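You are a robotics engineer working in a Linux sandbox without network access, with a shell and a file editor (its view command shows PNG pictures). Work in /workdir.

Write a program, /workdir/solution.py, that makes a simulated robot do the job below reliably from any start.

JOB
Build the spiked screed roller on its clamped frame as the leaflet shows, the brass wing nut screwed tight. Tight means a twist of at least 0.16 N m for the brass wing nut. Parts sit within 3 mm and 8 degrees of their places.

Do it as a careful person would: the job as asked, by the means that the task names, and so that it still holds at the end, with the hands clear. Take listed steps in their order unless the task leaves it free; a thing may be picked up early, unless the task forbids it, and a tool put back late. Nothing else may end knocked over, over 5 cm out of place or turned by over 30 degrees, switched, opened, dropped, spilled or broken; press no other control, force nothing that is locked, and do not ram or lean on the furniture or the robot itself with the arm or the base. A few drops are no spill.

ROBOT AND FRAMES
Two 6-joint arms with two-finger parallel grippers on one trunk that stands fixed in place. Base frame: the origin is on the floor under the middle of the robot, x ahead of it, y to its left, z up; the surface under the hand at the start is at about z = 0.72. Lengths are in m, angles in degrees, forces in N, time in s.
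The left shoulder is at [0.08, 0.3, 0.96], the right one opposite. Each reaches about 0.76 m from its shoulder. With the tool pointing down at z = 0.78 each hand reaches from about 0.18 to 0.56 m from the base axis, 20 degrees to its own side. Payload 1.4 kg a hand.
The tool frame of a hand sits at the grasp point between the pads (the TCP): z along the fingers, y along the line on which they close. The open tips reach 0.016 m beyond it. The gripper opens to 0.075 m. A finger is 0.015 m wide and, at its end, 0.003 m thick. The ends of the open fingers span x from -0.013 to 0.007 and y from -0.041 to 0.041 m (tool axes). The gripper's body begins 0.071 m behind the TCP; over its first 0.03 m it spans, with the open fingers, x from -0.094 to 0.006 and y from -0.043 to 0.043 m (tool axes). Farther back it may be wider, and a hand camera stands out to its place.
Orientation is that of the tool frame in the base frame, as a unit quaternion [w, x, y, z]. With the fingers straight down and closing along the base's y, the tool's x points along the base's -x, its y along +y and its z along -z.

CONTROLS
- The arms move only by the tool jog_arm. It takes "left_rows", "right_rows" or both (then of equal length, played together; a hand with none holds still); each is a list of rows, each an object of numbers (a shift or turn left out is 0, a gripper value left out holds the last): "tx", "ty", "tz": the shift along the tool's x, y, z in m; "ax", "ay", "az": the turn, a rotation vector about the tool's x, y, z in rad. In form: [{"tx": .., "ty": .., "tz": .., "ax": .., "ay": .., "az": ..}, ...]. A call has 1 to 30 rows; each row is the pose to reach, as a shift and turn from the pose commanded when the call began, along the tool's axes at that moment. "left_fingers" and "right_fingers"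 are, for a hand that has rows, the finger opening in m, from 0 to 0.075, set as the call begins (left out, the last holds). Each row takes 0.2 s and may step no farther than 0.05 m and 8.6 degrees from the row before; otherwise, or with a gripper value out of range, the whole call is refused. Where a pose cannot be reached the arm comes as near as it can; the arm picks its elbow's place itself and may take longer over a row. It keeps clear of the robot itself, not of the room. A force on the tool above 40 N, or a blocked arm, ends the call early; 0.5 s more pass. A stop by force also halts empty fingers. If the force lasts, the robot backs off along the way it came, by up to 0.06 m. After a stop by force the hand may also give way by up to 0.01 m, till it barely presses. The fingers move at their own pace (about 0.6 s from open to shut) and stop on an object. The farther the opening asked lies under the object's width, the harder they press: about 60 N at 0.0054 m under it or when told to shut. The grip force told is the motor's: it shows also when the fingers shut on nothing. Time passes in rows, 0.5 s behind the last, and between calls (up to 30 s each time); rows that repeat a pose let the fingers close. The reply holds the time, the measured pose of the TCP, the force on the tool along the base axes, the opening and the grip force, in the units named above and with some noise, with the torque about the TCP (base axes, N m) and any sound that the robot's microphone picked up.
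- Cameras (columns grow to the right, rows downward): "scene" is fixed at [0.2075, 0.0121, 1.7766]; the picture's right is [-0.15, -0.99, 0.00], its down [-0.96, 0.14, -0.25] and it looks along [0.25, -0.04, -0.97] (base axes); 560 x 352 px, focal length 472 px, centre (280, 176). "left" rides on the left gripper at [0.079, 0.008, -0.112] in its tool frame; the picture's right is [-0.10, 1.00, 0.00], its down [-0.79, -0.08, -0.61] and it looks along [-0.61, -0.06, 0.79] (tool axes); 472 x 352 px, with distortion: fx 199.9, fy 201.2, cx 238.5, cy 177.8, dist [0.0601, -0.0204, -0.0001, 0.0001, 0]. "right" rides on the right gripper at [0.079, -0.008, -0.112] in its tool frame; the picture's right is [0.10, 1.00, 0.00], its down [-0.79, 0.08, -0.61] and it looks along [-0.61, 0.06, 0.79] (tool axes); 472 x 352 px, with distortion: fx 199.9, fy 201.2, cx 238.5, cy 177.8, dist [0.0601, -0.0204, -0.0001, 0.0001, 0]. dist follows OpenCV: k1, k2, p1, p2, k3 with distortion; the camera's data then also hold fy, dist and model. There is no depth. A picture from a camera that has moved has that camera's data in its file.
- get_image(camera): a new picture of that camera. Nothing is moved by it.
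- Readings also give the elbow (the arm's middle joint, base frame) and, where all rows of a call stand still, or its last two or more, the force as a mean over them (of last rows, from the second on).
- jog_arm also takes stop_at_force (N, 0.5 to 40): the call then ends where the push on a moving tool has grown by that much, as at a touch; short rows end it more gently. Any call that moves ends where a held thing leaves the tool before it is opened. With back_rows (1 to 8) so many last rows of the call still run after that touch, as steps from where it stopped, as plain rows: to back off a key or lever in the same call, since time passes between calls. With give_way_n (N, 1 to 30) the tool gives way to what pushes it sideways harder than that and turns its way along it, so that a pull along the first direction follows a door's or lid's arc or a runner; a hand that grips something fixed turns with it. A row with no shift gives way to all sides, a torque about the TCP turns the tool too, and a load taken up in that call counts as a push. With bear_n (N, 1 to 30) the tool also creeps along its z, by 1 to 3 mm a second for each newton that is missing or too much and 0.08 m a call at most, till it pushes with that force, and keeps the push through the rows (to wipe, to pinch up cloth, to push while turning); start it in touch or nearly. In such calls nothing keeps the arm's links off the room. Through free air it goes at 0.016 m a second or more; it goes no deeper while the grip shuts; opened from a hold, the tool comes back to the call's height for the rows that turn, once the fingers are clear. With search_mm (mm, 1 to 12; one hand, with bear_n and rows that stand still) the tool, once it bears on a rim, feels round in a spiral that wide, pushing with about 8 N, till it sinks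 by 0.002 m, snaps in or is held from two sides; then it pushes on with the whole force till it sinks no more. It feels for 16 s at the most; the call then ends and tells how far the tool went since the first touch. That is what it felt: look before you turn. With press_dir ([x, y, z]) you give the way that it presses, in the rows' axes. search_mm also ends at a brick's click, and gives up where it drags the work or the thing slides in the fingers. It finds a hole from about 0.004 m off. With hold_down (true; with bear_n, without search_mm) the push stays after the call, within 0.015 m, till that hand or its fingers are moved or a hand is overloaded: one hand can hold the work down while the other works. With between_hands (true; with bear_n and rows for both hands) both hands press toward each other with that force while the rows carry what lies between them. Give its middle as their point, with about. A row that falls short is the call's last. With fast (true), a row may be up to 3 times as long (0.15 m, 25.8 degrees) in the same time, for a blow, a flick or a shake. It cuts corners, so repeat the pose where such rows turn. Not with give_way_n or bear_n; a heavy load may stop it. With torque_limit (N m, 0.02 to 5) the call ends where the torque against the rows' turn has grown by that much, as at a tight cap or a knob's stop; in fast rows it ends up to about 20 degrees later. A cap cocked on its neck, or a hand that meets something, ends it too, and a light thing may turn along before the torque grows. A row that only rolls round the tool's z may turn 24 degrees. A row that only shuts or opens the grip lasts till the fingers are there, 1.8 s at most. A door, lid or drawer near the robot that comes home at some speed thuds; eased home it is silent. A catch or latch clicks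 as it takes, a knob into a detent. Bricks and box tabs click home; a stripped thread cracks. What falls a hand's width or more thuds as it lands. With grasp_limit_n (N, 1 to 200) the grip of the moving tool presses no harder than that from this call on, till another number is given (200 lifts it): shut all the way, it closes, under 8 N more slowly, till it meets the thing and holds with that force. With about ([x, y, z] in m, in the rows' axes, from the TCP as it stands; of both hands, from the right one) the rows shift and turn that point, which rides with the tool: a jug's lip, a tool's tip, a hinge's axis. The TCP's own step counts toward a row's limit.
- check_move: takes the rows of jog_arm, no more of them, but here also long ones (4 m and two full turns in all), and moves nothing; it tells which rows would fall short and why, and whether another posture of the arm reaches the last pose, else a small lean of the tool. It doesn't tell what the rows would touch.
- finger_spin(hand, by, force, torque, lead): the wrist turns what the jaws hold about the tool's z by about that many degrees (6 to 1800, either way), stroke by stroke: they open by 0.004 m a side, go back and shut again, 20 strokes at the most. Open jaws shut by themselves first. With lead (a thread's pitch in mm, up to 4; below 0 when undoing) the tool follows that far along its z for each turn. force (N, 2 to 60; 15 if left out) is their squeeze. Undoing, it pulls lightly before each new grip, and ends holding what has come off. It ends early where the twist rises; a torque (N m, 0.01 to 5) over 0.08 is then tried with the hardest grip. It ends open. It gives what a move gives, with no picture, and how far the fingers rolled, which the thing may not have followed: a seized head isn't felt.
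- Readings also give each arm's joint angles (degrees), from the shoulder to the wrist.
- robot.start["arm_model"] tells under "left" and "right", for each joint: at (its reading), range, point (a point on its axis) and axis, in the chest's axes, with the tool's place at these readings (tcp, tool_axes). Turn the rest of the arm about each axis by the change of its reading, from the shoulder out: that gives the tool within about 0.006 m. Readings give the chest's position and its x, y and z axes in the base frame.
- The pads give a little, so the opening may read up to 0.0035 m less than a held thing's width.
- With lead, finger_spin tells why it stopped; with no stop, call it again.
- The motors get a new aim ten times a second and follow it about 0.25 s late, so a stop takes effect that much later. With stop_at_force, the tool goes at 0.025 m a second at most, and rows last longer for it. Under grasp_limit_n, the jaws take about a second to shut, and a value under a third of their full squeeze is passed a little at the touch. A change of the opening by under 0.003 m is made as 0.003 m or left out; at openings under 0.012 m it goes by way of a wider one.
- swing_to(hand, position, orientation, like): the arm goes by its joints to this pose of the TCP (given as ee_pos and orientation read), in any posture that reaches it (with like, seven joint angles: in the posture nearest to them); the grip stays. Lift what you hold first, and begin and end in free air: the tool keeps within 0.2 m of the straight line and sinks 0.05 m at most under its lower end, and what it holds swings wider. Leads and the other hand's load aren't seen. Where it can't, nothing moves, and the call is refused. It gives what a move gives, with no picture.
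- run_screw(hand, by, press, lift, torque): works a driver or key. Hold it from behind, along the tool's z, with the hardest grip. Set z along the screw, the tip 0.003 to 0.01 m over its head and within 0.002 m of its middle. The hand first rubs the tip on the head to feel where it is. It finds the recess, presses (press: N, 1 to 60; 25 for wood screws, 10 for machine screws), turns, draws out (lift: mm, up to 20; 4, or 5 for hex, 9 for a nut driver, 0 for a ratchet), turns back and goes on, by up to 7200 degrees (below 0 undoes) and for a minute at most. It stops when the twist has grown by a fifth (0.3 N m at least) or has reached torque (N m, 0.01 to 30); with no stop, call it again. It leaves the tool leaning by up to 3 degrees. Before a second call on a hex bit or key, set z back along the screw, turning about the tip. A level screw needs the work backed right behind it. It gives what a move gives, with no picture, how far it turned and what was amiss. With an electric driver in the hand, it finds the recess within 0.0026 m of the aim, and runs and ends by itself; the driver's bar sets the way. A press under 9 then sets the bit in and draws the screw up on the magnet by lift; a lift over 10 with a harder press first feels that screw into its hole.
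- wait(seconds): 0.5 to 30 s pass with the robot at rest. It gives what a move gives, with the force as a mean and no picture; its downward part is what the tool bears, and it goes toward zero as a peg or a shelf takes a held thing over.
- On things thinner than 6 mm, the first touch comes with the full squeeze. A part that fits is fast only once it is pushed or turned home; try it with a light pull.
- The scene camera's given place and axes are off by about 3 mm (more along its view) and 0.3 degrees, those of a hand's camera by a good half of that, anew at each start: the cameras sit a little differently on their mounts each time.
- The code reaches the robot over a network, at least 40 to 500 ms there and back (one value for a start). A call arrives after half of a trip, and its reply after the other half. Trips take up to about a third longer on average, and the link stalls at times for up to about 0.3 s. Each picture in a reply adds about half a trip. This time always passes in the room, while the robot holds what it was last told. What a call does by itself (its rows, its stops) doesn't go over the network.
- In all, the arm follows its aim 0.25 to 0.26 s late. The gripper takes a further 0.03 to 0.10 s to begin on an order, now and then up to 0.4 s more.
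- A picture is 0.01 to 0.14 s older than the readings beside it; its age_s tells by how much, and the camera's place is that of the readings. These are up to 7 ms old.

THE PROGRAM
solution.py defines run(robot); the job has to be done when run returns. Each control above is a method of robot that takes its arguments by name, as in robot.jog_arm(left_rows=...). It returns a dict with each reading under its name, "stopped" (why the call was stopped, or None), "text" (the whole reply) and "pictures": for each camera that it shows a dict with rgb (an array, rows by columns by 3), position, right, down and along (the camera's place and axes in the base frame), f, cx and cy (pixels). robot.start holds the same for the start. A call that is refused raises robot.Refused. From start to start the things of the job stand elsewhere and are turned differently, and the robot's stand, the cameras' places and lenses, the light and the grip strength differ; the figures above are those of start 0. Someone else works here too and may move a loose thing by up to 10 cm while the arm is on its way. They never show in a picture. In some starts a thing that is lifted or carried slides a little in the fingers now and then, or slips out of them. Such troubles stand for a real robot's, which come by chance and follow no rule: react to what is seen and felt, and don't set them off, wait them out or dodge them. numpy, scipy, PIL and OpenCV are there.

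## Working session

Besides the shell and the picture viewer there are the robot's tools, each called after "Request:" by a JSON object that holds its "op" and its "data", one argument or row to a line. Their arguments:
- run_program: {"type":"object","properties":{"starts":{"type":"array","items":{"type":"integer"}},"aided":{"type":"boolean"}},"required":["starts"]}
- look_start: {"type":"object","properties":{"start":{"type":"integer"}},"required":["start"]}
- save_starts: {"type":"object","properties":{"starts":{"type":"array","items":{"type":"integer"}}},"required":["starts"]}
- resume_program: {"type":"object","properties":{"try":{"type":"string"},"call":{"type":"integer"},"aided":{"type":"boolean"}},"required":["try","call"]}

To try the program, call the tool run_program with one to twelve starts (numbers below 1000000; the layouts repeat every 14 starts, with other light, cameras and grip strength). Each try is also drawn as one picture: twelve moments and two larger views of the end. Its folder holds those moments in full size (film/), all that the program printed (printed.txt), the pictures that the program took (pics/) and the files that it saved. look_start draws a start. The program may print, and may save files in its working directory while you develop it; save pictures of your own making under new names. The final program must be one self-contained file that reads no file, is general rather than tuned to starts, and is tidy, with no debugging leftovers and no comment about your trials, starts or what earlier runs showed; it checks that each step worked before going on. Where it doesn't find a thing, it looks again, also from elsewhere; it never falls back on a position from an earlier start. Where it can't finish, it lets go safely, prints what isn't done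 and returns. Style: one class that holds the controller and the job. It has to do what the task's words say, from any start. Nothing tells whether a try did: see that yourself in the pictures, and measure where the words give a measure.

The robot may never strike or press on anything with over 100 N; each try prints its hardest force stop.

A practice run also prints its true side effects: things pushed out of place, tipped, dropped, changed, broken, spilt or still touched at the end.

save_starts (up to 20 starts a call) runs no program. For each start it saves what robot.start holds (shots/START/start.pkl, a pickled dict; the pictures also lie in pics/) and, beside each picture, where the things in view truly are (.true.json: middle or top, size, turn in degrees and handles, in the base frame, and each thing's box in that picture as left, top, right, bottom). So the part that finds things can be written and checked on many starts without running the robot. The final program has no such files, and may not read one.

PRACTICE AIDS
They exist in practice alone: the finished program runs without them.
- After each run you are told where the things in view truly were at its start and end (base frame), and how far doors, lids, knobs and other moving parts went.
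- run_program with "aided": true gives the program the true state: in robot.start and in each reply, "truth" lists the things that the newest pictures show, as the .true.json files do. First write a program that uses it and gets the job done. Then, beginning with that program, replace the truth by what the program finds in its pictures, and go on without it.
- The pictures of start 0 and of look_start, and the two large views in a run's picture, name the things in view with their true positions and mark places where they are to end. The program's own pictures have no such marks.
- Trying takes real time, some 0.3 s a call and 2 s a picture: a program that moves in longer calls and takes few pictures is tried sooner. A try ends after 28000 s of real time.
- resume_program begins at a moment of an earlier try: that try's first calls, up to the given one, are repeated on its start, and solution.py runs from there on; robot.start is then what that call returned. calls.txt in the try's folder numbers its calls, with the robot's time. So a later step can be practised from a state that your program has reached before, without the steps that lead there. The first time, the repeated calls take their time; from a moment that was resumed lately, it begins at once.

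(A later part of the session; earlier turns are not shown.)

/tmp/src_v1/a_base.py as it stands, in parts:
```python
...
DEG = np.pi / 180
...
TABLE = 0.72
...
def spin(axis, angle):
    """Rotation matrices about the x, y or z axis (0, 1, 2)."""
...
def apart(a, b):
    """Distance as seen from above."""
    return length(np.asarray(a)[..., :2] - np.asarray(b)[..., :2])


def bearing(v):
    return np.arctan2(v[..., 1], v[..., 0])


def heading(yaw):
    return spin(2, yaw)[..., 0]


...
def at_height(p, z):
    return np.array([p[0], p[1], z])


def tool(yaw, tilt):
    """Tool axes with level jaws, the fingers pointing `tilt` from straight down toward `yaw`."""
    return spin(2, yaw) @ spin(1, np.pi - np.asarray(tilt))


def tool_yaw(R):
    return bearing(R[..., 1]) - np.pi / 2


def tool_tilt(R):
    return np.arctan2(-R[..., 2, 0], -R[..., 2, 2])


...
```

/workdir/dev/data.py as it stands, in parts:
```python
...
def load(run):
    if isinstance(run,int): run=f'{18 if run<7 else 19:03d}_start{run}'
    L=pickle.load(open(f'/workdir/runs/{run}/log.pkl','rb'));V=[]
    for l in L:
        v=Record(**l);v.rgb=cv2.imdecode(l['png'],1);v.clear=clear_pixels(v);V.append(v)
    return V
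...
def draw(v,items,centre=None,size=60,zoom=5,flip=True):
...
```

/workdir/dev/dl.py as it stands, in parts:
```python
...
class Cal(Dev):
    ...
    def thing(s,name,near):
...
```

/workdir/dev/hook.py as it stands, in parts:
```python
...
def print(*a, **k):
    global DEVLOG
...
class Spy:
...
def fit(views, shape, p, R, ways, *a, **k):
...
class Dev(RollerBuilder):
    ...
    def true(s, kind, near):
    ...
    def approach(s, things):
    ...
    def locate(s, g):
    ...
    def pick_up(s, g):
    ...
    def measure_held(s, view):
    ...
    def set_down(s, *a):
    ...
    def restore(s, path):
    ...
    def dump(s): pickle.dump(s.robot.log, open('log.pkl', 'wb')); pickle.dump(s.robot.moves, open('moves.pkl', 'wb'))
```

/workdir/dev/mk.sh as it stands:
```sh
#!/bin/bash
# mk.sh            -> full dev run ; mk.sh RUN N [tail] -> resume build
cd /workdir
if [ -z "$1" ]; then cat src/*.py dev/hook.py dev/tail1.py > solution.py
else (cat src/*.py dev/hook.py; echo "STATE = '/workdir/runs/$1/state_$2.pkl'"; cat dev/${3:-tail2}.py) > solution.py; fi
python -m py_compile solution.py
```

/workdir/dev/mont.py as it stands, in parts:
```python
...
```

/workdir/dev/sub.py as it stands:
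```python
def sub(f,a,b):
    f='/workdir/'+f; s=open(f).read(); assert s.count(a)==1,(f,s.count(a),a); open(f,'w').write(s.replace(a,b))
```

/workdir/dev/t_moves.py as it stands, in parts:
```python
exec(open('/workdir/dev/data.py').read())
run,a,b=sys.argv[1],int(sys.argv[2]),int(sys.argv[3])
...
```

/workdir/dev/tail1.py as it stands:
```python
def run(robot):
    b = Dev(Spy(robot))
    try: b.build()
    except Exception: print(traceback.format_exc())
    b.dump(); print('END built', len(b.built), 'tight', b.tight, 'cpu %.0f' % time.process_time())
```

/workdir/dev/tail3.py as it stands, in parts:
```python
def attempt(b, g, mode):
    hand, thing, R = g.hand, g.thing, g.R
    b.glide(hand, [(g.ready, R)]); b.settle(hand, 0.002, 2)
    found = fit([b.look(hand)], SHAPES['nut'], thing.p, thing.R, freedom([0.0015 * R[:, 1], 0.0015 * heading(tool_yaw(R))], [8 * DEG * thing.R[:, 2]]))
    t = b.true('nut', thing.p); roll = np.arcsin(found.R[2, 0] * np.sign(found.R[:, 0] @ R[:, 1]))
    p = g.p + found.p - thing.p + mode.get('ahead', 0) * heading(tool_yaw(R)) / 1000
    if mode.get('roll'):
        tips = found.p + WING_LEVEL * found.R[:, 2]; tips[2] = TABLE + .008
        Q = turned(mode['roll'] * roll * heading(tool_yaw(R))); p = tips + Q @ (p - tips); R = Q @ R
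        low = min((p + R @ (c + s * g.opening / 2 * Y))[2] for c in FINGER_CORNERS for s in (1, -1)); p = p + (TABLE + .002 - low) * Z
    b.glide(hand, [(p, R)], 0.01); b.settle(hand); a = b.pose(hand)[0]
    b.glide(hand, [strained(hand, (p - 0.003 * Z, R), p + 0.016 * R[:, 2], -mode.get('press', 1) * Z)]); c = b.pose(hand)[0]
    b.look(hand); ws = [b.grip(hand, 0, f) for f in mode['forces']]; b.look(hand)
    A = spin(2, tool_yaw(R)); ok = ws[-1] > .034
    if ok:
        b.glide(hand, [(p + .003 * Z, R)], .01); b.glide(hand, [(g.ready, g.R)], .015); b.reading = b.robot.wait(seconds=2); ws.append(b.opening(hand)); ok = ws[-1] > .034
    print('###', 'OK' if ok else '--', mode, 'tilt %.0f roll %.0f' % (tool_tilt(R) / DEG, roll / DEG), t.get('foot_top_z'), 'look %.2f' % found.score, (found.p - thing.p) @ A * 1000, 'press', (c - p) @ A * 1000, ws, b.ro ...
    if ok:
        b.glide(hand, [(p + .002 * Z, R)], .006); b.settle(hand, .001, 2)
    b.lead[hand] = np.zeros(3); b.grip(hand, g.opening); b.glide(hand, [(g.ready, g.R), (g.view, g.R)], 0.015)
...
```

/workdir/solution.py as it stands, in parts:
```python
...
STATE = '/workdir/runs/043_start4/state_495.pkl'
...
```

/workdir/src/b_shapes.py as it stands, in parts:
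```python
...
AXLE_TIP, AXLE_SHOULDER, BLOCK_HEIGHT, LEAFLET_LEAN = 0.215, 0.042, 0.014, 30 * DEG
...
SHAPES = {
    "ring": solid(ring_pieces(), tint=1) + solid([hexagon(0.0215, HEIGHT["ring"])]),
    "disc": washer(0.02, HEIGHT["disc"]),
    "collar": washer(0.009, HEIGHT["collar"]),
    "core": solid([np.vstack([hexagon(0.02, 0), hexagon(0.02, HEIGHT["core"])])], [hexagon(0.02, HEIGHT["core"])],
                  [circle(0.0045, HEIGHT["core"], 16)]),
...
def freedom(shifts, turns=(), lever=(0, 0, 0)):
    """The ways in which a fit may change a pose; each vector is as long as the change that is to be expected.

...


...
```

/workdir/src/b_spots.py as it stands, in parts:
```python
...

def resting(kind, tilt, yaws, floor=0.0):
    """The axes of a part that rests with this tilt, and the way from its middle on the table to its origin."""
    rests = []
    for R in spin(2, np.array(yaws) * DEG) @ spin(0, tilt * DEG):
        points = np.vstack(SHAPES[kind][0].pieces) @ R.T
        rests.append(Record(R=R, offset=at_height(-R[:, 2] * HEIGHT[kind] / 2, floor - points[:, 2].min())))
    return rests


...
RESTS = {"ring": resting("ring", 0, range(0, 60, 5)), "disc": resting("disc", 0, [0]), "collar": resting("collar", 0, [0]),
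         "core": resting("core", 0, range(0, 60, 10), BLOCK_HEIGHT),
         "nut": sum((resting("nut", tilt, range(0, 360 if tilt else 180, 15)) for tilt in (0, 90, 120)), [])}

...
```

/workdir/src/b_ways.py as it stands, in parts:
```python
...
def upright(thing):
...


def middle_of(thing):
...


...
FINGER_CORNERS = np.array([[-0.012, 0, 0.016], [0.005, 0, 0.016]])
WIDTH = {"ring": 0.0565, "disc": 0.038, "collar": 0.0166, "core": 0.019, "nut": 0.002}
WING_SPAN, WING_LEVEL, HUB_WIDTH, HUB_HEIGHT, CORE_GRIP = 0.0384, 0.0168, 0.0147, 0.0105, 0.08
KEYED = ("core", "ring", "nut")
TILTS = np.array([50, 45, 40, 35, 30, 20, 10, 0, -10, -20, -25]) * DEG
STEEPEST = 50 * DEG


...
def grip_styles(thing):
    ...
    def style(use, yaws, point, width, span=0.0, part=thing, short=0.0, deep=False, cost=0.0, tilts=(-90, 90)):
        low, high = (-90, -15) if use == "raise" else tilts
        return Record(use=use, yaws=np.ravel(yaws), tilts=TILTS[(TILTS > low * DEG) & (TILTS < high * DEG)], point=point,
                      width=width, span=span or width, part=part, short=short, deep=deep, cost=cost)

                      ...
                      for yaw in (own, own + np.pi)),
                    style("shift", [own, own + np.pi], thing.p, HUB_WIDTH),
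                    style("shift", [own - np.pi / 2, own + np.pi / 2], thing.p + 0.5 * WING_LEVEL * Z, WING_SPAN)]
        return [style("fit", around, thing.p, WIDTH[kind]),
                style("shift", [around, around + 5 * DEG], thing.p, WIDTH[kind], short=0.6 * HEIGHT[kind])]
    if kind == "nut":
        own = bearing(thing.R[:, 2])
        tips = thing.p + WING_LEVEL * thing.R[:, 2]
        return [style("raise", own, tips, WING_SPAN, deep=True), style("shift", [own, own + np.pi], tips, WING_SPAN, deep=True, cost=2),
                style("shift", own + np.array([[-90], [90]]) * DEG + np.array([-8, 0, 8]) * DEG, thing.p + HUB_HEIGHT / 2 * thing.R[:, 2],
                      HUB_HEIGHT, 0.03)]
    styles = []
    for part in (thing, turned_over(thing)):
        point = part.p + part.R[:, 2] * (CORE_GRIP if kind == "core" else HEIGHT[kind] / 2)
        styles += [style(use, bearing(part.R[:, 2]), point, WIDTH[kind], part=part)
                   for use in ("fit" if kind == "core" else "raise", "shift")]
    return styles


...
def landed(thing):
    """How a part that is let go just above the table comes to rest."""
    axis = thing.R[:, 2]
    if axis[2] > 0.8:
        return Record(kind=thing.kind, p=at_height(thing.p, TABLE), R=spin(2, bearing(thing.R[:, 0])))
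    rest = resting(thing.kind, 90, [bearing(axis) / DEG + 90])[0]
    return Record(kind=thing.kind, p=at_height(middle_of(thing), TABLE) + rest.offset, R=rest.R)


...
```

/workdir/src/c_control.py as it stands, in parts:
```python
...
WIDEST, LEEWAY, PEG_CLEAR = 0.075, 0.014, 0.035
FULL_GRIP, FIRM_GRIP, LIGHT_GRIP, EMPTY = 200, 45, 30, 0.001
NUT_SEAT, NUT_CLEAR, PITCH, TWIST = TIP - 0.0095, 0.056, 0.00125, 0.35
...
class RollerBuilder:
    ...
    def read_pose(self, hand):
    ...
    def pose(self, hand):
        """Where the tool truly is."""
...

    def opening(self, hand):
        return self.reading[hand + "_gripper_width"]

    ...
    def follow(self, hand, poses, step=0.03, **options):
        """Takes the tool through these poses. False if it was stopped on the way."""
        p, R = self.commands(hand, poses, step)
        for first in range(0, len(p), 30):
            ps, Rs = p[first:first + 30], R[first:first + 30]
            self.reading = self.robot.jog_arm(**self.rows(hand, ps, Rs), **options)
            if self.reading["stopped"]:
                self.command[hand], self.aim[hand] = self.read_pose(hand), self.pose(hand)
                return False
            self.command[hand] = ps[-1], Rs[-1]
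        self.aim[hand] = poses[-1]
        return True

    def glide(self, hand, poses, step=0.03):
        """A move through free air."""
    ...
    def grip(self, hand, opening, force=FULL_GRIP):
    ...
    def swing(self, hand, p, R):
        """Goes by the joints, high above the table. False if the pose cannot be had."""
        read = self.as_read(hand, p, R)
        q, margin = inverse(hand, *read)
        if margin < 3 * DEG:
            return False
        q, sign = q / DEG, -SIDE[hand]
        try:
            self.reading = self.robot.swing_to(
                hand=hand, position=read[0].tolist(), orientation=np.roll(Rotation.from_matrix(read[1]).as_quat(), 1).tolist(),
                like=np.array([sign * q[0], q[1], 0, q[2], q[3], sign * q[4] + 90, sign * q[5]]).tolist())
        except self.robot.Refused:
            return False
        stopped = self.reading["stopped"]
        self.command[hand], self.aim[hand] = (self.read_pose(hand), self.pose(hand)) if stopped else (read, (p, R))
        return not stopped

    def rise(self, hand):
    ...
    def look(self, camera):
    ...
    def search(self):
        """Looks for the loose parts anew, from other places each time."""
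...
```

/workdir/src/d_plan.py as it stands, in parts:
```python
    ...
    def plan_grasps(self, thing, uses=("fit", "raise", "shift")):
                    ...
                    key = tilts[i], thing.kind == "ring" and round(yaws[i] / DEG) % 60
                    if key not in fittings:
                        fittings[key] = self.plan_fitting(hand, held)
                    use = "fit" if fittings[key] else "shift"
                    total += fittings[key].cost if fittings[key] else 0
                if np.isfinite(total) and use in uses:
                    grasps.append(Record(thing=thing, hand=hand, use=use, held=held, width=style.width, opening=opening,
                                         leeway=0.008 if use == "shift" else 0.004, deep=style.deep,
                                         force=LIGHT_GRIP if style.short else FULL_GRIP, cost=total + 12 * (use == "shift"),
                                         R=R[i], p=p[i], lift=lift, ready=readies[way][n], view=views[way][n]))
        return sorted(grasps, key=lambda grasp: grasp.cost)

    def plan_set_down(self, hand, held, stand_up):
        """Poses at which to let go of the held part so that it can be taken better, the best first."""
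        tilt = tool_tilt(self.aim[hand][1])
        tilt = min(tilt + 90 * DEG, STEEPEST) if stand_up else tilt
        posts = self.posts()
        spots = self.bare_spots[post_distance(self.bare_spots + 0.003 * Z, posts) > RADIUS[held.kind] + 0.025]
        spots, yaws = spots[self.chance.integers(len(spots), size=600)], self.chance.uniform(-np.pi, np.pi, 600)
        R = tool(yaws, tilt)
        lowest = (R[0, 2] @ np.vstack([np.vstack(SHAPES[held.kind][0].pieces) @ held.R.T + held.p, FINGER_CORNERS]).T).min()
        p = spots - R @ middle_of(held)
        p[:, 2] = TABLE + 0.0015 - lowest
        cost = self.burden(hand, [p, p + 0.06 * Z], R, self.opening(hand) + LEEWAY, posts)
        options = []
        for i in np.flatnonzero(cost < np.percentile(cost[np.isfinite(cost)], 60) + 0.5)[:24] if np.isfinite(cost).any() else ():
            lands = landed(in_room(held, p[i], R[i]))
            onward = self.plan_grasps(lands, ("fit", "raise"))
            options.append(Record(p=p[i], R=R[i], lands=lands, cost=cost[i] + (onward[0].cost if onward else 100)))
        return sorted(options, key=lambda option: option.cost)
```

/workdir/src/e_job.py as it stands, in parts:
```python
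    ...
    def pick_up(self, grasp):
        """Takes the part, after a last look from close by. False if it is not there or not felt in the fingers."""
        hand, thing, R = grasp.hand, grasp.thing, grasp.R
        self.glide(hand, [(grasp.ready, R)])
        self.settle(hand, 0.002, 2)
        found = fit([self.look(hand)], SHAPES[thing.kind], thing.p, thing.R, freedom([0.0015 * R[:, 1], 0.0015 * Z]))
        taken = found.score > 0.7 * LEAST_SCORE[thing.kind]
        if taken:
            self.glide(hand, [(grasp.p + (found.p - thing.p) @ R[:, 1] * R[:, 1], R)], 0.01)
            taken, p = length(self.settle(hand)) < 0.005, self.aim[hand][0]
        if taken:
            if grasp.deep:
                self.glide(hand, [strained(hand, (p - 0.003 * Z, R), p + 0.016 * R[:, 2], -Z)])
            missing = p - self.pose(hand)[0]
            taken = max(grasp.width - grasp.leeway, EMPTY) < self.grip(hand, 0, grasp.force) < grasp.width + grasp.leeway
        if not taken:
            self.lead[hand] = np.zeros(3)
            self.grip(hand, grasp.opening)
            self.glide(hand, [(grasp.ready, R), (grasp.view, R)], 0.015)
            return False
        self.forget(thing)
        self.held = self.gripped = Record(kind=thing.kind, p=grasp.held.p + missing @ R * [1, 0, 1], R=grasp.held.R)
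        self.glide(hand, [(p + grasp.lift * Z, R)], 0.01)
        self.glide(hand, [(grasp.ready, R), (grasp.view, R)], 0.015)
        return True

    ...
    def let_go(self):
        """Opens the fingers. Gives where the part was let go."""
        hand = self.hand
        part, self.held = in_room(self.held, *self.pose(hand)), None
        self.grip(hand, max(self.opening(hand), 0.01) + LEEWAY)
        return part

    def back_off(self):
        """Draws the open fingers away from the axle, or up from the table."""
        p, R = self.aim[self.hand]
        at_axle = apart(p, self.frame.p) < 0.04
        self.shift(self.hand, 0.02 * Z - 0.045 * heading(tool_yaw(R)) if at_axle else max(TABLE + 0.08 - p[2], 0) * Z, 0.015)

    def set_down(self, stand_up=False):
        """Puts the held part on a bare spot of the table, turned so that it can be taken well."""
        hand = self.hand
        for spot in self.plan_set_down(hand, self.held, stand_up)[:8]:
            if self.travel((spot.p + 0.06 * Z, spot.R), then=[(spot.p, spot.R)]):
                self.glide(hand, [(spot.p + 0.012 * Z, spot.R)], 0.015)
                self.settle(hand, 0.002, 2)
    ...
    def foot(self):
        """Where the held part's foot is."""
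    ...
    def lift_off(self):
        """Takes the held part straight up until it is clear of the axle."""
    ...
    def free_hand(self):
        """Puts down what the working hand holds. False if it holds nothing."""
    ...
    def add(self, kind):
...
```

Request:
{"op": "resume_program", "data": {
  "try": "043_start4",
  "call": 495,
  "aided": true
}}

```text
start 4: the program ran to its end; ended at 1002 s after 73 calls; force stops 0; side effects: none; picture: runs/045_start4/film.png
truly, at the start (base frame, m): six-sided core middle [0.585, 0.01, 0.798], turned -70.0 degrees; spike ring middle [0.406, -0.075, 0.728], turned -130.0 degrees; spike ring middle [0.319, 0.319, 0.728], turned 162.0 degrees; spike ring middle [0.412, 0.384, 0.728], turned 77.0 degrees; spike ring middle [0.383, 0.145, 0.728], turned -25.0 degrees; spike ring middle [0.543, 0.266, 0.728], turned -99.0 degrees; spike ring middle [0.662, 0.286, 0.728], turned -123.0 degrees; spike ring middle [0.665, 0.14, 0.728], turned -107.0 degrees; spike ring middle [0.447, 0.264, 0.728], turned -75.0 degrees; end disc middle [0.399, 0.066, 0.726], turned 89.0 degrees; end disc middle [0.329, 0.052, 0.726], turned -108.0 degrees; steel collar middle [0.477, -0.055, 0.725], turned 78.0 degrees; brass wing nut middle [0.298, 0.144, 0.728], turned 163.0 degrees; blue mailer left inner wall middle [0.396, -0.364, 0.721], turned to -0.0 degrees (shut 90.0, open 0.0); blue mailer left wall top middle [0.396, -0.397, 0.721], turned to -0.0 degrees (shut 90.0, open 0.0); blue mailer left outer wall middle [0.396, -0.431, 0.721], turned to -0.0 degrees (shut 90.0, open 0.0)
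truly, at the end (base frame, m): spike ring middle [0.458, 0.1, 0.861], turned 179.0 degrees; spike ring middle [0.458, 0.1, 0.877], turned 119.0 degrees; spike ring middle [0.458, 0.1, 0.782], turned -121.0 degrees; spike ring middle [0.458, 0.1, 0.814], turned -121.0 degrees; spike ring middle [0.458, 0.1, 0.845], turned -121.0 degrees; spike ring middle [0.458, 0.1, 0.893], turned -61.0 degrees; spike ring middle [0.458, 0.1, 0.829], turned -121.0 degrees; end disc middle [0.458, 0.1, 0.908], turned -108.0 degrees; steel collar middle [0.458, 0.1, 0.919], turned 82.0 degrees; brass wing nut middle [0.306, 0.125, 0.728], turned -154.0 degrees; peg block middle [0.581, 0.013, 0.74], turned -70.0 degrees; short walnut block middle [0.343, 0.475, 0.73], turned -91.0 degrees; blue mailer front wall middle [0.314, -0.55, 0.721], turned to 0.0 degrees (shut 90.0, open 0.0); blue mailer left front ear middle [0.315, -0.443, 0.721], turned to -0.0 degrees (shut 90.0, open 0.0); blue mailer right front ear middle [0.315, -0.657, 0.721], turned to -0.0 degrees (shut 90.0, open 0.0); square walnut block middle [0.413, 0.492, 0.73], turned -91.0 degrees
truly, parts that move: blue mailer left inner wall turns from 90 (shut) to 0 (open) degrees: -0 at the start, -0 to -0 on the way, -0 at the end; blue mailer left wall top turns from 90 (shut) to 0 (open) degrees: -0 at the start, -0 to -0 on the way, -0 at the end; blue mailer left outer wall turns from 90 (shut) to 0 (open) degrees: -0 at the start, -0 to -0 on the way, -0 at the end; blue mailer front wall turns from 90 (shut) to 0 (open) degrees: 0 at the start, 0 to 0 on the way, 0 at the end; blue mailer left front ear turns from 90 (shut) to 0 (open) degrees: -0 at the start, -0 to -0 on the way, -0 at the end; blue mailer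 right front ear turns from 90 (shut) to 0 (open) degrees: -0 at the start, -0 to -0 on the way, -0 at the end
```

```bash
cd /workdir; grep -E "###|Error|STOP|HEARD|MISSED|File" runs/045_start4/dev.txt | cut -c1-200
```

```text
### OK {'forces': [200]} tilt -20 roll -19 [0.714, 0.741] look 0.53 [-1.1  0.3  0. ] press [ 0.5  1.4 -3.4] [0.0378, 0.0378] 512
### OK {'forces': [6, 200]} tilt -20 roll -21 [0.714, 0.741] look 0.51 [-1.7 -0.2  0. ] press [ 1.   0.3 -3.4] [0.0382, 0.0374, 0.0374] 533
### -- {'forces': [200], 'roll': 1} tilt -20 roll -21 [0.714, 0.741] look 0.51 [-1.4  0.2  0. ] press [ 1.1  0.5 -2.1] [0.0] 551
  STOP 568 jog_arm stopped in row 1 (left hand): the held thing left the tool; the commanded pose is now the measured one
  File "solution.py", line 1835, in attempt
  File "solution.py", line 914, in glide
    raise RuntimeError("a move was stopped: " + self.reading["stopped"])
RuntimeError: a move was stopped: stopped in row 1 (left hand): the held thing left the tool; the commanded pose is now the measured one
```

```bash
cd /workdir; cut -c1-170 runs/045_start4/dev.txt | head -n 20; cat > dev/t_x.py <<'EOF'
exec(open('/workdir/dev/data.py').read())
ims=[]
for v in load(sys.argv[1]):
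    if v.tag!='attempt': continue
    p,R=v.tool
    t=[t for t in v.truth if t['name'].endswith('wing nut')]
    im=draw(v,[],p+.014*R[:,2],106,4); cv2.putText(im,'%d w%.4f'%(v.n,v.opening),(3,14),0,.5,(0,255,255)); ims.append(im)
    print(v.n,t and (t[0]['centre'],t[0]['tilt'],t[0]['yaw'],t[0].get('foot_top_z')))
k=int(sys.argv[2]) if sys.argv[2:] else 0
ims=(ims[k:]+[ims[0]*0]*12)[:12]
cv2.imwrite('v/a.png',np.vstack([np.hstack(ims[i:i+3]) for i in range(0,12,3)]))
EOF
python dev/t_x.py 045_start4
```

```text
[498 910s] approach nut left raise yaw 74 tilt -20 cost 1.1 [294.6 131.7 728. ]
[499 910s] locate True score 0.51/0.51 moved [1.2 0.2 0. ] vs truth [-1.1 -0.1  0. ] tilt 90/90 dyaw 0
### OK {'forces': [200]} tilt -20 roll -19 [0.714, 0.741] look 0.53 [-1.1  0.3  0. ] press [ 0.5  1.4 -3.4] [0.0378, 0.0378] 512
[518 938s] approach nut left raise yaw 73 tilt -20 cost 0.2 [294.8 132.9 728. ]
[519 938s] locate True score 0.53/0.53 moved [-1.1  2.   0. ] vs truth [-0.7  0.8  0. ] tilt 90/90 dyaw -1
### OK {'forces': [6, 200]} tilt -20 roll -21 [0.714, 0.741] look 0.51 [-1.7 -0.2  0. ] press [ 1.   0.3 -3.4] [0.0382, 0.0374, 0.0374] 533
[538 966s] approach nut left raise yaw 76 tilt -20 cost 0.2 [292.6 132.4 728. ]
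[539 966s] locate True score 0.51/0.51 moved [-0.9 -0.1  0. ] vs truth [-0.3  0.4  0. ] tilt 90/90 dyaw -1
### -- {'forces': [200], 'roll': 1} tilt -20 roll -21 [0.714, 0.741] look 0.51 [-1.4  0.2  0. ] press [ 1.1  0.5 -2.1] [0.0] 551
[555 987s] approach nut left raise yaw 79 tilt -20 cost 0.2 [292.5 131.5 728. ]
[556 987s] locate False score 0.53/0.54 moved [-4.8 -5.5  0. ] vs truth [-1.1  1.  -0. ] tilt 90/90 dyaw -3
[558 990s] approach nut left raise yaw 85 tilt -20 cost 0.2 [296.9 125.7 728. ]
[559 990s] locate True score 0.52/0.53 moved [-1.1  0.5  0. ] vs truth [-2.   1.8 -0. ] tilt 90/90 dyaw -2
  STOP 568 jog_arm stopped in row 1 (left hand): the held thing left the tool; the commanded pose is now the measured one
== 'raise': attempt(b, g, modes.pop(0))
                         ~~~~~~~^^^^^^^^^^^^^^^^^^^^
  File "solution.py", line 1835, in attempt
    b.glide(hand, [(p + .003 * Z, R)], .01); b.glide(hand, [(g.ready, g.R)], .015); b.reading = b.robot.wait(seconds=2); ws.append(b.opening(hand)); ok = ws[-1] > .034
    ~~~~~~~^^^^^^^^^^^^^^^^^^^^^^^^^^^^^^^^
  File "solution.py", line 914, in glide
502 ([0.298, 0.144, 0.728], 90, 163.0, [0.714, 0.741])
507 ([0.298, 0.144, 0.728], 90, 163.0, [0.714, 0.741])
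509 ([0.296, 0.143, 0.728], 89, 166.0, [0.716, 0.741])
522 ([0.296, 0.143, 0.728], 90, 167.0, [0.714, 0.741])
527 ([0.296, 0.143, 0.728], 90, 167.0, [0.714, 0.741])
530 ([0.295, 0.143, 0.728], 90, 169.0, [0.715, 0.741])
542 ([0.295, 0.142, 0.728], 90, 170.0, [0.714, 0.741])
549 ([0.295, 0.142, 0.728], 90, 170.0, [0.714, 0.741])
551 ([0.303, 0.137, 0.728], 90, 168.0, [0.714, 0.741])
561 ([0.299, 0.137, 0.728], 90, 178.0, [0.714, 0.741])
565 ([0.299, 0.137, 0.728], 90, 178.0, [0.714, 0.741])
567 ([0.297, 0.136, 0.728], 89, -178.0, [0.714, 0.742])
```

View /workdir/v/a.png

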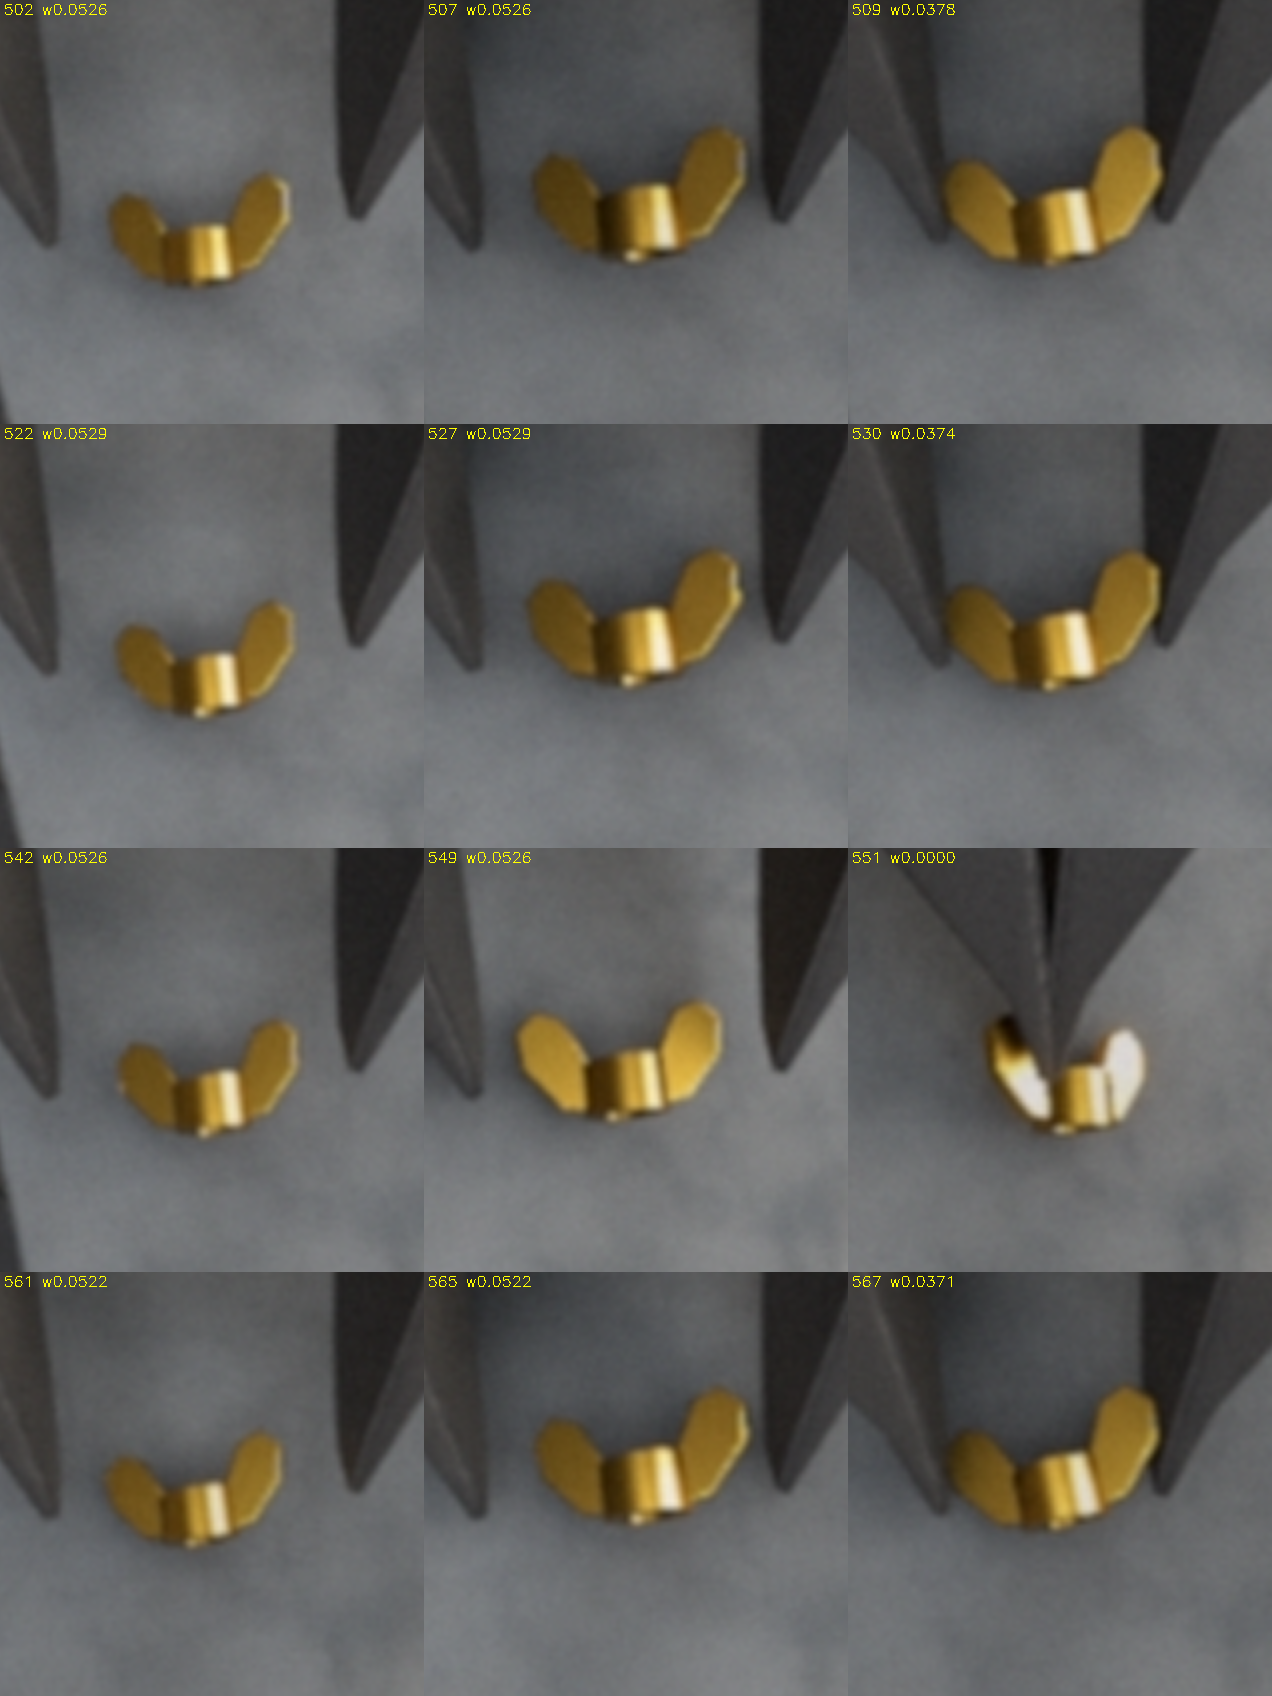

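```bash
cd /workdir; cat > /tmp/e.py <<'EOF'
import sys; sys.path.insert(0,'/workdir/dev')
from sub import sub
W='src/b_ways.py'
sub(W,'TILTS = np.array([50, 45, 40, 35, 30, 20, 10, 0, -10, -20, -25]) * DEG','TILTS = np.array([50, 45, 40, 35, 30, 20, 10, 0, -5, -10, -20, -25]) * DEG')
sub(W,'''        low, high = (-90, -15) if use == "raise" else tilts
''','''        low, high = tilts
''')
sub(W,'''style("raise", own, tips, WING_SPAN, deep=True), ''','''style("raise", own, tips, WING_SPAN, deep=True, tilts=RAISE_TILTS), ''')
sub(W,'''        styles += [style(use, bearing(part.R[:, 2]), point, WIDTH[kind], part=part)
''','''        styles += [style(use, bearing(part.R[:, 2]), point, WIDTH[kind], part=part, tilts=(-90, -15 if use == "raise" else 90))
''')
sub(W,'STEEPEST = 50 * DEG','STEEPEST = 50 * DEG\nRAISE_TILTS = (-90, -15)')
EOF
python /tmp/e.py
cat > dev/tail3.py <<'EOF'
def run(robot):
    global RAISE_TILTS
    b = Dev(Spy(robot)); b.restore(STATE)
    modes = [(-10, 200), (-5, 15), (-10, 15), (-5, 200)] * 4
    nuts = lambda: [t for t in b.loose if t.kind == 'nut']
    for _ in range(110):
        if not modes: break
        tilt, force = modes[0]; RAISE_TILTS = (tilt - 1, tilt + 1)
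        try:
            if b.held: b.free_hand()
            if upright(nuts()[0]):
                plan = b.plan_grasps; b.plan_grasps = lambda t, *a: [g for g in plan(t, *a) if g.width == WING_SPAN and tool_tilt(g.R) > 34 * DEG]
                try: g = b.approach(nuts())
                finally: del b.plan_grasps
                ok = b.locate(g); print('### stood' if upright(g.thing) else '### FELL')
                if ok and b.pick_up(g):
                    R = tool(tool_yaw(g.R), -25 * DEG); low = min((R @ (np.vstack([np.vstack(SHAPES['nut'][0].pieces) @ b.held.R.T + b.held.p, FINGER_CORNERS])).T)[2])
                    p = at_height(g.thing.p - R @ middle_of(b.held), TABLE + .003 - low)
                    b.glide(b.hand, [(p + .04 * Z, R), (p, R)], .02); b.loose.append(landed(b.let_go())); b.back_off()
                continue
            g = b.approach(nuts())
            if not b.locate(g): continue
            if g.use != 'raise':
                if b.pick_up(g): b.set_down()
                continue
            modes.pop(0); g.force = force; t = b.true('nut', g.thing.p); tag = (tilt, force, t['foot_top_z'])
            if not b.pick_up(g): print('### MISS', tag, b.widths); continue
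            w = b.opening(b.hand); b.measure_held(b.look(b.hand)); b.set_down(True); print('### carried', tag, w, b.widths)
        except RuntimeError as e:
            print('### ERR', e, b.opening(b.hand))
            if not b.free_hand(): b.search()
        except Exception: print(traceback.format_exc()[-600:]); break
    b.dump()
EOF
dev/mk.sh 043_start4 495 tail3
```

```text
(no output)
```

Request:
{"op": "resume_program", "data": {
  "try": "043_start4",
  "call": 495,
  "aided": true
}}

```text
start 4: the program ran to its end; ended at 1636 s after 492 calls; force stops 1, the hardest at 40 N; side effects: none; picture: runs/046_start4/film.png
truly, at the start (base frame, m): six-sided core middle [0.585, 0.01, 0.798], turned -70.0 degrees; spike ring middle [0.406, -0.075, 0.728], turned -130.0 degrees; spike ring middle [0.319, 0.319, 0.728], turned 162.0 degrees; spike ring middle [0.412, 0.384, 0.728], turned 77.0 degrees; spike ring middle [0.383, 0.145, 0.728], turned -25.0 degrees; spike ring middle [0.543, 0.266, 0.728], turned -99.0 degrees; spike ring middle [0.662, 0.286, 0.728], turned -123.0 degrees; spike ring middle [0.665, 0.14, 0.728], turned -107.0 degrees; spike ring middle [0.447, 0.264, 0.728], turned -75.0 degrees; end disc middle [0.399, 0.066, 0.726], turned 89.0 degrees; end disc middle [0.329, 0.052, 0.726], turned -108.0 degrees; steel collar middle [0.477, -0.055, 0.725], turned 78.0 degrees; brass wing nut middle [0.298, 0.144, 0.728], turned 163.0 degrees; blue mailer left inner wall middle [0.396, -0.364, 0.721], turned to -0.0 degrees (shut 90.0, open 0.0); blue mailer left wall top middle [0.396, -0.397, 0.721], turned to -0.0 degrees (shut 90.0, open 0.0); blue mailer left outer wall middle [0.396, -0.431, 0.721],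 turned to -0.0 degrees (shut 90.0, open 0.0)
truly, at the end (base frame, m): spike ring middle [0.458, 0.099, 0.861], turned 121.0 degrees; spike ring middle [0.458, 0.099, 0.877], turned 54.0 degrees; spike ring middle [0.458, 0.099, 0.782], turned -178.0 degrees; spike ring middle [0.458, 0.099, 0.814], turned -178.0 degrees; spike ring middle [0.458, 0.099, 0.845], turned -179.0 degrees; spike ring middle [0.458, 0.099, 0.893], turned -123.0 degrees; spike ring middle [0.458, 0.099, 0.83], turned -178.0 degrees; end disc middle [0.458, 0.099, 0.908], turned 166.0 degrees; steel collar middle [0.458, 0.099, 0.919], turned -10.0 degrees; brass wing nut middle [0.477, 0.33, 0.727], turned -8.0 degrees; short walnut block middle [0.483, 0.475, 0.73], turned -89.0 degrees; square walnut block middle [0.413, 0.492, 0.73], turned -91.0 degrees; square walnut block middle [0.553, 0.492, 0.73], turned -90.0 degrees; short walnut block middle [0.343, 0.475, 0.73], turned -91.0 degrees; long walnut block middle [0.483, 0.595, 0.73], turned -90.0 degrees; long walnut block middle [0.413, 0.595, 0.73], turned -89.0 degrees
truly, parts that move: blue mailer left inner wall turns from 90 (shut) to 0 (open) degrees: -0 at the start, -0 to -0 on the way, -0 at the end; blue mailer left wall top turns from 90 (shut) to 0 (open) degrees: -0 at the start, -0 to -0 on the way, -0 at the end; blue mailer left outer wall turns from 90 (shut) to 0 (open) degrees: -0 at the start, -0 to -0 on the way, -0 at the end; blue mailer front wall turns from 90 (shut) to 0 (open) degrees: 0 at the start, 0 to 0 on the way, 0 at the end; blue mailer left front ear turns from 90 (shut) to 0 (open) degrees: -0 at the start, -0 to -0 on the way, -0 at the end; blue mailer right front ear turns from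 90 (shut) to 0 (open) degrees: -0 at the start, -0 to -0 on the way, -0 at the end
```

```bash
cd /workdir; grep -E "###|Error|STOP|HEARD|MISSED|File" runs/046_start4/dev.txt | cut -c1-200
```

```text
### carried (-10, 200, [0.714, 0.741]) 0.0378 [0.0378, 0.0518]
### stood
### stood
  STOP 547 jog_arm stopped in row 13 (left hand): the force on the tool passed its limit at 40 N (the readings are from after the stop); the commanded pose is now the measured one
### ERR a move was stopped: stopped in row 13 (left hand): the force on the tool passed its limit at 40 N (the readings are from after the stop); the commanded pose is now the measured one 0.0389
### carried (-5, 15, [0.714, 0.741]) 0.0382 [0.0382, 0.0522]
### stood
  STOP 629 jog_arm stopped in row 1 (left hand): the held thing left the tool; the commanded pose is now the measured one
[629 1120s] MISSED close look 0.55 [-0.   0.8 -4.1] widths [0.0374] lead [-12.1  -1.8  11. ]
### ERR a move was stopped: stopped in row 1 (left hand): the held thing left the tool; the commanded pose is now the measured one 0.023
### carried (-5, 200, [0.714, 0.741]) 0.0371 [0.0371, 0.0274]
### stood
### carried (-10, 200, [0.715, 0.739]) 0.0385 [0.0385, 0.0526]
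### carried (-5, 15, [0.715, 0.739]) 0.0389 [0.0389, 0.0529]
### carried (-10, 15, [0.715, 0.739]) 0.0389 [0.0389, 0.0529]
### carried (-5, 200, [0.715, 0.739]) 0.0385 [0.0385, 0.0522]
### carried (-10, 200, [0.715, 0.739]) 0.0385 [0.0385, 0.0526]
### carried (-5, 15, [0.715, 0.739]) 0.0389 [0.0389, 0.0529]
### carried (-10, 15, [0.715, 0.739]) 0.0389 [0.0389, 0.0529]
### carried (-5, 200, [0.715, 0.739]) 0.0385 [0.0385, 0.0526]
### carried (-10, 200, [0.715, 0.739]) 0.0385 [0.0385, 0.0526]
### carried (-5, 15, [0.715, 0.739]) 0.0389 [0.0389, 0.0529]
### carried (-10, 15, [0.715, 0.739]) 0.0389 [0.0389, 0.0529]
### carried (-5, 200, [0.715, 0.739]) 0.0385 [0.0385, 0.0526]
```

```bash
cd /workdir; grep -v CHECK runs/046_start4/dev.txt | cut -c1-150 | sed -n '1,22p;44,78p'
```

```text
[498 910s] approach nut left raise yaw 74 tilt -10 cost 1.1 [294.6 131.7 728. ]
[499 910s] locate True score 0.52/0.52 moved [1.  0.1 0. ] vs truth [-1.2 -0.1  0. ] tilt 90/90 dyaw 1
[509 925s] picked close look 0.54 [ 0.   0.1 -3.8] widths [0.0378] lead [-0.8  1.1 -0. ]
[510 925s] held ['0.51'] change [ 0.   0.3 -0.8] [-1.  0. -0.] vs truth [-0.1 -0.  -1.7] tilt 90/90 dyaw -1
[517 942s] set down nut [358.  123.4 720. ] upright
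### carried (-10, 200, [0.714, 0.741]) 0.0378 [0.0378, 0.0518]
[519 944s] approach nut left shift yaw -38 tilt 45 cost 12.2 [358.  123.4 720. ]
[520 944s] locate True score 0.52/0.53 moved [-1.6 -0.1  0. ] vs truth [ 3.6 -1.9  0.5] tilt 0/0 dyaw 8
### stood
[528 957s] picked close look 0.52 [ 0.  -0.4 -0. ] widths [0.0382] lead [0.6 0.2 0.7]
[534 970s] approach nut left shift yaw -126 tilt -25 cost 12.6 [318.5 137.  728. ]
[535 970s] locate False score 0.02/0.52 moved [ 4.4 67.1 -8. ] vs truth [ 4.  -0.5  0.5] tilt 0/0 dyaw -1
[538 978s] approach nut left shift yaw 29 tilt 45 cost 13.0 [370.2  94.1 720. ]
[539 978s] locate True score 0.54/0.55 moved [ 3.  -0.2  0. ] vs truth [-0.8 -1.4  0.5] tilt 0/0 dyaw 2
### stood
[546 990s] picked close look 0.52 [-0.   0.1 -0.2] widths [0.0389] lead [-0.7 -0.8  0.9]
  STOP 547 jog_arm stopped in row 13 (left hand): the force on the tool passed its limit at 40 N (the readings are from after the stop); the commanded
### ERR a move was stopped: stopped in row 13 (left hand): the force on the tool passed its limit at 40 N (the readings are from after the stop); the 
[557 1008s] set down nut [303.9 215.  728. ] lying
[559 1011s] approach nut left raise yaw 70 tilt -5 cost 0.3 [303.9 215.  728. ]
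[560 1011s] locate True score 0.50/0.50 moved [1.  1.8 0. ] vs truth [-1.7  0.1  0. ] tilt 90/90 dyaw 1
[570 1026s] picked close look 0.53 [-0.  -0.6 -1. ] widths [0.0382] lead [-12.   -1.8  13.3]
[641 1137s] approach nut left raise yaw 88 tilt -5 cost 0.1 [352.3 245.8 728. ]
[642 1137s] locate False score 0.02/0.53 moved [-32.6   0.5   0. ] vs truth [0.3 1.3 0. ] tilt 90/90 dyaw 1
[645 1143s] approach nut left shift yaw 48 tilt -5 cost 12.4 [350.4 213.2 728. ]
[646 1143s] locate True score 0.54/0.54 moved [-1.3 -0.9  0. ] vs truth [-2.   0.3  0. ] tilt 90/90 dyaw 1
[656 1157s] picked close look 0.52 [ 0.  -0.7 -0.5] widths [0.0126] lead [-0.6 -0.8  0.4]
[663 1169s] set down nut [399.7 213.3 728. ] lying
[666 1175s] approach nut left raise yaw 63 tilt -5 cost 0.6 [399.7 213.3 728. ]
[667 1175s] locate False score 0.43/0.43 moved [2.  2.6 0. ] vs truth [-1.2  2.7 -0.3] tilt 92/90 dyaw -16
[669 1178s] approach nut left raise yaw 69 tilt -5 cost 0.2 [398.3 216.3 728. ]
[670 1178s] locate True score 0.43/0.43 moved [-0.1 -0.3  0. ] vs truth [-1.   2.8 -0.3] tilt 92/90 dyaw -15
[678 1190s] picked close look 0.40 [-0.  -1.8 -1.9] widths [0.0371] lead [ 0.8 -0.7 -2.2]
[679 1190s] held ['0.41'] change [-0.  -0.8  0.8] [ 1.  0. -0.] vs truth [-0.9  0.6  1.8] tilt 92/90 dyaw -13
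[688 1210s] set down nut [345.6 263.7 728. ] lying
### carried (-5, 200, [0.714, 0.741]) 0.0371 [0.0371, 0.0274]
[691 1215s] approach nut left raise yaw -38 tilt -10 cost 0.6 [345.6 263.7 728. ]
[692 1215s] locate False score 0.29/0.51 moved [ 8.7 -0.5 -8. ] vs truth [-0.2 -2.7  0.5] tilt 0/0 dyaw 1
[694 1221s] approach nut left shift yaw 69 tilt 35 cost 12.8 [352.2 258.  720. ]
[695 1221s] locate True score 0.57/0.58 moved [ 2.4 -0.7  0. ] vs truth [-0.2  0.2  0.5] tilt 0/0 dyaw -0
### stood
[704 1234s] picked close look 0.54 [0.  0.3 0.5] widths [0.0385] lead [ 0.5 -0.5 -0.3]
[709 1243s] approach nut left raise yaw 68 tilt -10 cost 0.2 [350.6 250.7 728. ]
[710 1243s] locate False score 0.44/0.56 moved [13.2  0.3  4.2] vs truth [-1.9  1.4 -0.1] tilt 120/120 dyaw -0
[712 1246s] approach nut left raise yaw 59 tilt -10 cost 0.2 [355.2 263.  732.2]
[713 1246s] locate True score 0.57/0.57 moved [-0.   0.1  0. ] vs truth [-2.2  1.2 -0.1] tilt 120/120 dyaw -0
[720 1258s] picked close look 0.58 [-0.  -0.5 -0.3] widths [0.0385] lead [ 0.5 -0.5 -0.3]
[721 1258s] held ['0.62'] change [-0.   0.1 -2. ] [ 0.1  0.  -0.1] vs truth [-0.3  1.1 -1.8] tilt 120/118 dyaw -0
[727 1269s] set down nut [423.3 281.  728. ] lying
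### carried (-10, 200, [0.715, 0.739]) 0.0385 [0.0385, 0.0526]
[729 1272s] approach nut left raise yaw 55 tilt -5 cost 0.4 [423.3 281.  728. ]
[730 1272s] locate False score 0.38/0.57 moved [10.   0.4  4.2] vs truth [-1.5  0.2 -0.1] tilt 120/120 dyaw 0
[732 1275s] approach nut left raise yaw 55 tilt -5 cost 0.2 [428.8 289.4 732.2]
[733 1275s] locate True score 0.56/0.56 moved [0.1 0.4 0. ] vs truth [-1.4  0.5 -0.1] tilt 120/120 dyaw -1
[744 1292s] picked close look 0.60 [-0.  -1.6 -2.8] widths [0.0389] lead [-0.5 -2.  -1.1]
[745 1292s] held ['0.62'] change [ 0.   0.1 -1.5] [ 0.1  0.  -0. ] vs truth [-0.2  0.2 -0.9] tilt 121/120 dyaw -0
[753 1305s] set down nut [375.9 280.3 728. ] lying
```

```bash
cd /workdir; cat > /tmp/e.py <<'EOF'
import sys; sys.path.insert(0,'/workdir/dev')
from sub import sub
E='src/e_job.py'; C='src/c_control.py'; D='src/d_plan.py'; W='src/b_ways.py'; S='src/b_spots.py'
sub(W,'\nRAISE_TILTS = (-90, -15)','')
sub(W,'''        return [style("raise", own, tips, WING_SPAN, deep=True, tilts=RAISE_TILTS), style("shift", [own, own + np.pi], tips, WING_SPAN, deep=True, cost=2),
                style("shift", own + np.array([[-90], [90]]) * DEG + np.array([-8, 0, 8]) * DEG, thing.p + HUB_HEIGHT / 2 * thing.R[:, 2],
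                      HUB_HEIGHT, 0.03)]
''','''        beside = own + np.add.outer([-90, 90], [-8, 0, 8]) * DEG
        styles = [style("shift", beside, thing.p + HUB_HEIGHT / 2 * thing.R[:, 2], HUB_HEIGHT, 0.03),
                  style("shift", [own, own + np.pi], tips, WING_SPAN, deep=True, cost=2, tilts=(-15, 15))]
        if abs(thing.R[2, 2]) < 0.2:
            styles += [style("raise", own, tips, WING_SPAN, deep=True, cost=cost, tilts=(tilt - 1, tilt + 1))
                       for tilt, cost in ((-10, 0), (-5, 1), (-20, 3), (-25, 6))]
        return styles
''')
sub(W,'    if axis[2] > 0.8:','    if axis[2] > 0.72:')
sub(D,'force=LIGHT_GRIP if style.short else FULL_GRIP, ','force=GENTLE_GRIP if style.short or style.deep else FULL_GRIP,\n                                         ')
sub(C,'FULL_GRIP, FIRM_GRIP, LIGHT_GRIP, EMPTY = 200, 45, 30, 0.001','FULL_GRIP, FIRM_GRIP, LIGHT_GRIP, GENTLE_GRIP, EMPTY = 200, 45, 30, 20, 0.001')
sub(D,'''        tilt = tool_tilt(self.aim[hand][1])
        tilt = min(tilt + 90 * DEG, STEEPEST) if stand_up else tilt
        posts = self.posts()
''','''        now = self.aim[hand][1]
        rise = (tool(0, TILTS) @ held.R)[:, 2, 2]
        askew = np.arccos(rise.clip(-1, 1)) if stand_up or (now @ held.R)[2, 2] > 0.7 else abs(np.arcsin(rise.clip(-1, 1)))
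        tilt = TILTS[(askew + 0.3 * abs(TILTS - tool_tilt(now))).argmin()]
        posts = self.posts()
''')
sub(W,'STEEPEST = 50 * DEG\n','')
sub(S,'''def resting(kind, tilt, yaws, floor=0.0):
    """The axes of a part that rests with this tilt, and the way from its middle on the table to its origin."""
    rests = []
    for R in spin(2, np.array(yaws) * DEG) @ spin(0, tilt * DEG):''','''def resting(kind, tilt, yaws, roll=0, floor=0.0):
    """The axes of a part that rests with this tilt, and the way from its middle on the table to its origin."""
    rests = []
    for R in spin(2, np.array(yaws) * DEG) @ spin(0, tilt * DEG) @ spin(2, roll * DEG):''')
sub(S,'range(0, 60, 10), BLOCK_HEIGHT)','range(0, 60, 10), floor=BLOCK_HEIGHT)')
sub(S,'''         "nut": sum((resting("nut", tilt, range(0, 360 if tilt else 180, 15)) for tilt in (0, 90, 120)), [])}''',
'''         "nut": sum((resting("nut", tilt, range(0, 360 if tilt else 180, 15), roll)
                     for tilt, roll in ((0, 0), (90, 0), (90, -17), (90, 17), (120, 0))), [])}''')
sub(E,'''        found = fit([self.look(hand)], SHAPES[thing.kind], thing.p, thing.R, freedom([0.0015 * R[:, 1], 0.0015 * Z]))
''','''        in_sight = heading(tool_yaw(R)) if tool_tilt(R) < 15 * DEG else Z
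        found = fit([self.look(hand)], SHAPES[thing.kind], thing.p, thing.R, freedom([0.0015 * R[:, 1], 0.0015 * in_sight]))
''')
sub(E,'grasp.p + (found.p - thing.p) @ R[:, 1] * R[:, 1], R)','grasp.p + (found.p - thing.p) * [1, 1, 0], R)')
sub(E,'''        hand = self.hand
        if self.held and self.opening(hand) > EMPTY:
            if apart(self.foot(), self.frame.p) < 0.04:
                self.lift_off()
            self.set_down()
            return True
        self.held = None
        if hand:
            self.grip(hand, max(self.opening(hand) + LEEWAY, NUT_CLEAR))
            self.back_off()
        return False
''','''        hand = self.hand
        if not hand:
            return False
        self.lead[hand] = np.zeros(3)
        if not self.held or self.opening(hand) < EMPTY:
            self.held = None
            self.grip(hand, max(self.opening(hand) + LEEWAY, NUT_CLEAR))
        if self.held and apart(self.foot(), self.frame.p) < 0.04:
            self.lift_off()
        else:
            self.back_off()
        self.take_pose(hand)
        if not self.held:
            return False
        self.set_down()
        return True
''')
sub(C,'''    def opening(self, hand):''','''    def take_pose(self, hand):
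        """Goes on from where the hand is, as the robot does after a stop."""
        self.command[hand], self.aim[hand] = self.read_pose(hand), self.pose(hand)

    def opening(self, hand):''')
sub(C,'''                self.command[hand], self.aim[hand] = self.read_pose(hand), self.pose(hand)
                return False''','''                self.take_pose(hand)
                return False''')
sub(C,'''        stopped = self.reading["stopped"]
        self.command[hand], self.aim[hand] = (self.read_pose(hand), self.pose(hand)) if stopped else (read, (p, R))
        return not stopped
''','''        self.command[hand], self.aim[hand] = read, (p, R)
        if self.reading["stopped"]:
            self.take_pose(hand)
        return not self.reading["stopped"]
''')
EOF
python /tmp/e.py; dev/mk.sh
```

```text
(no output)
```

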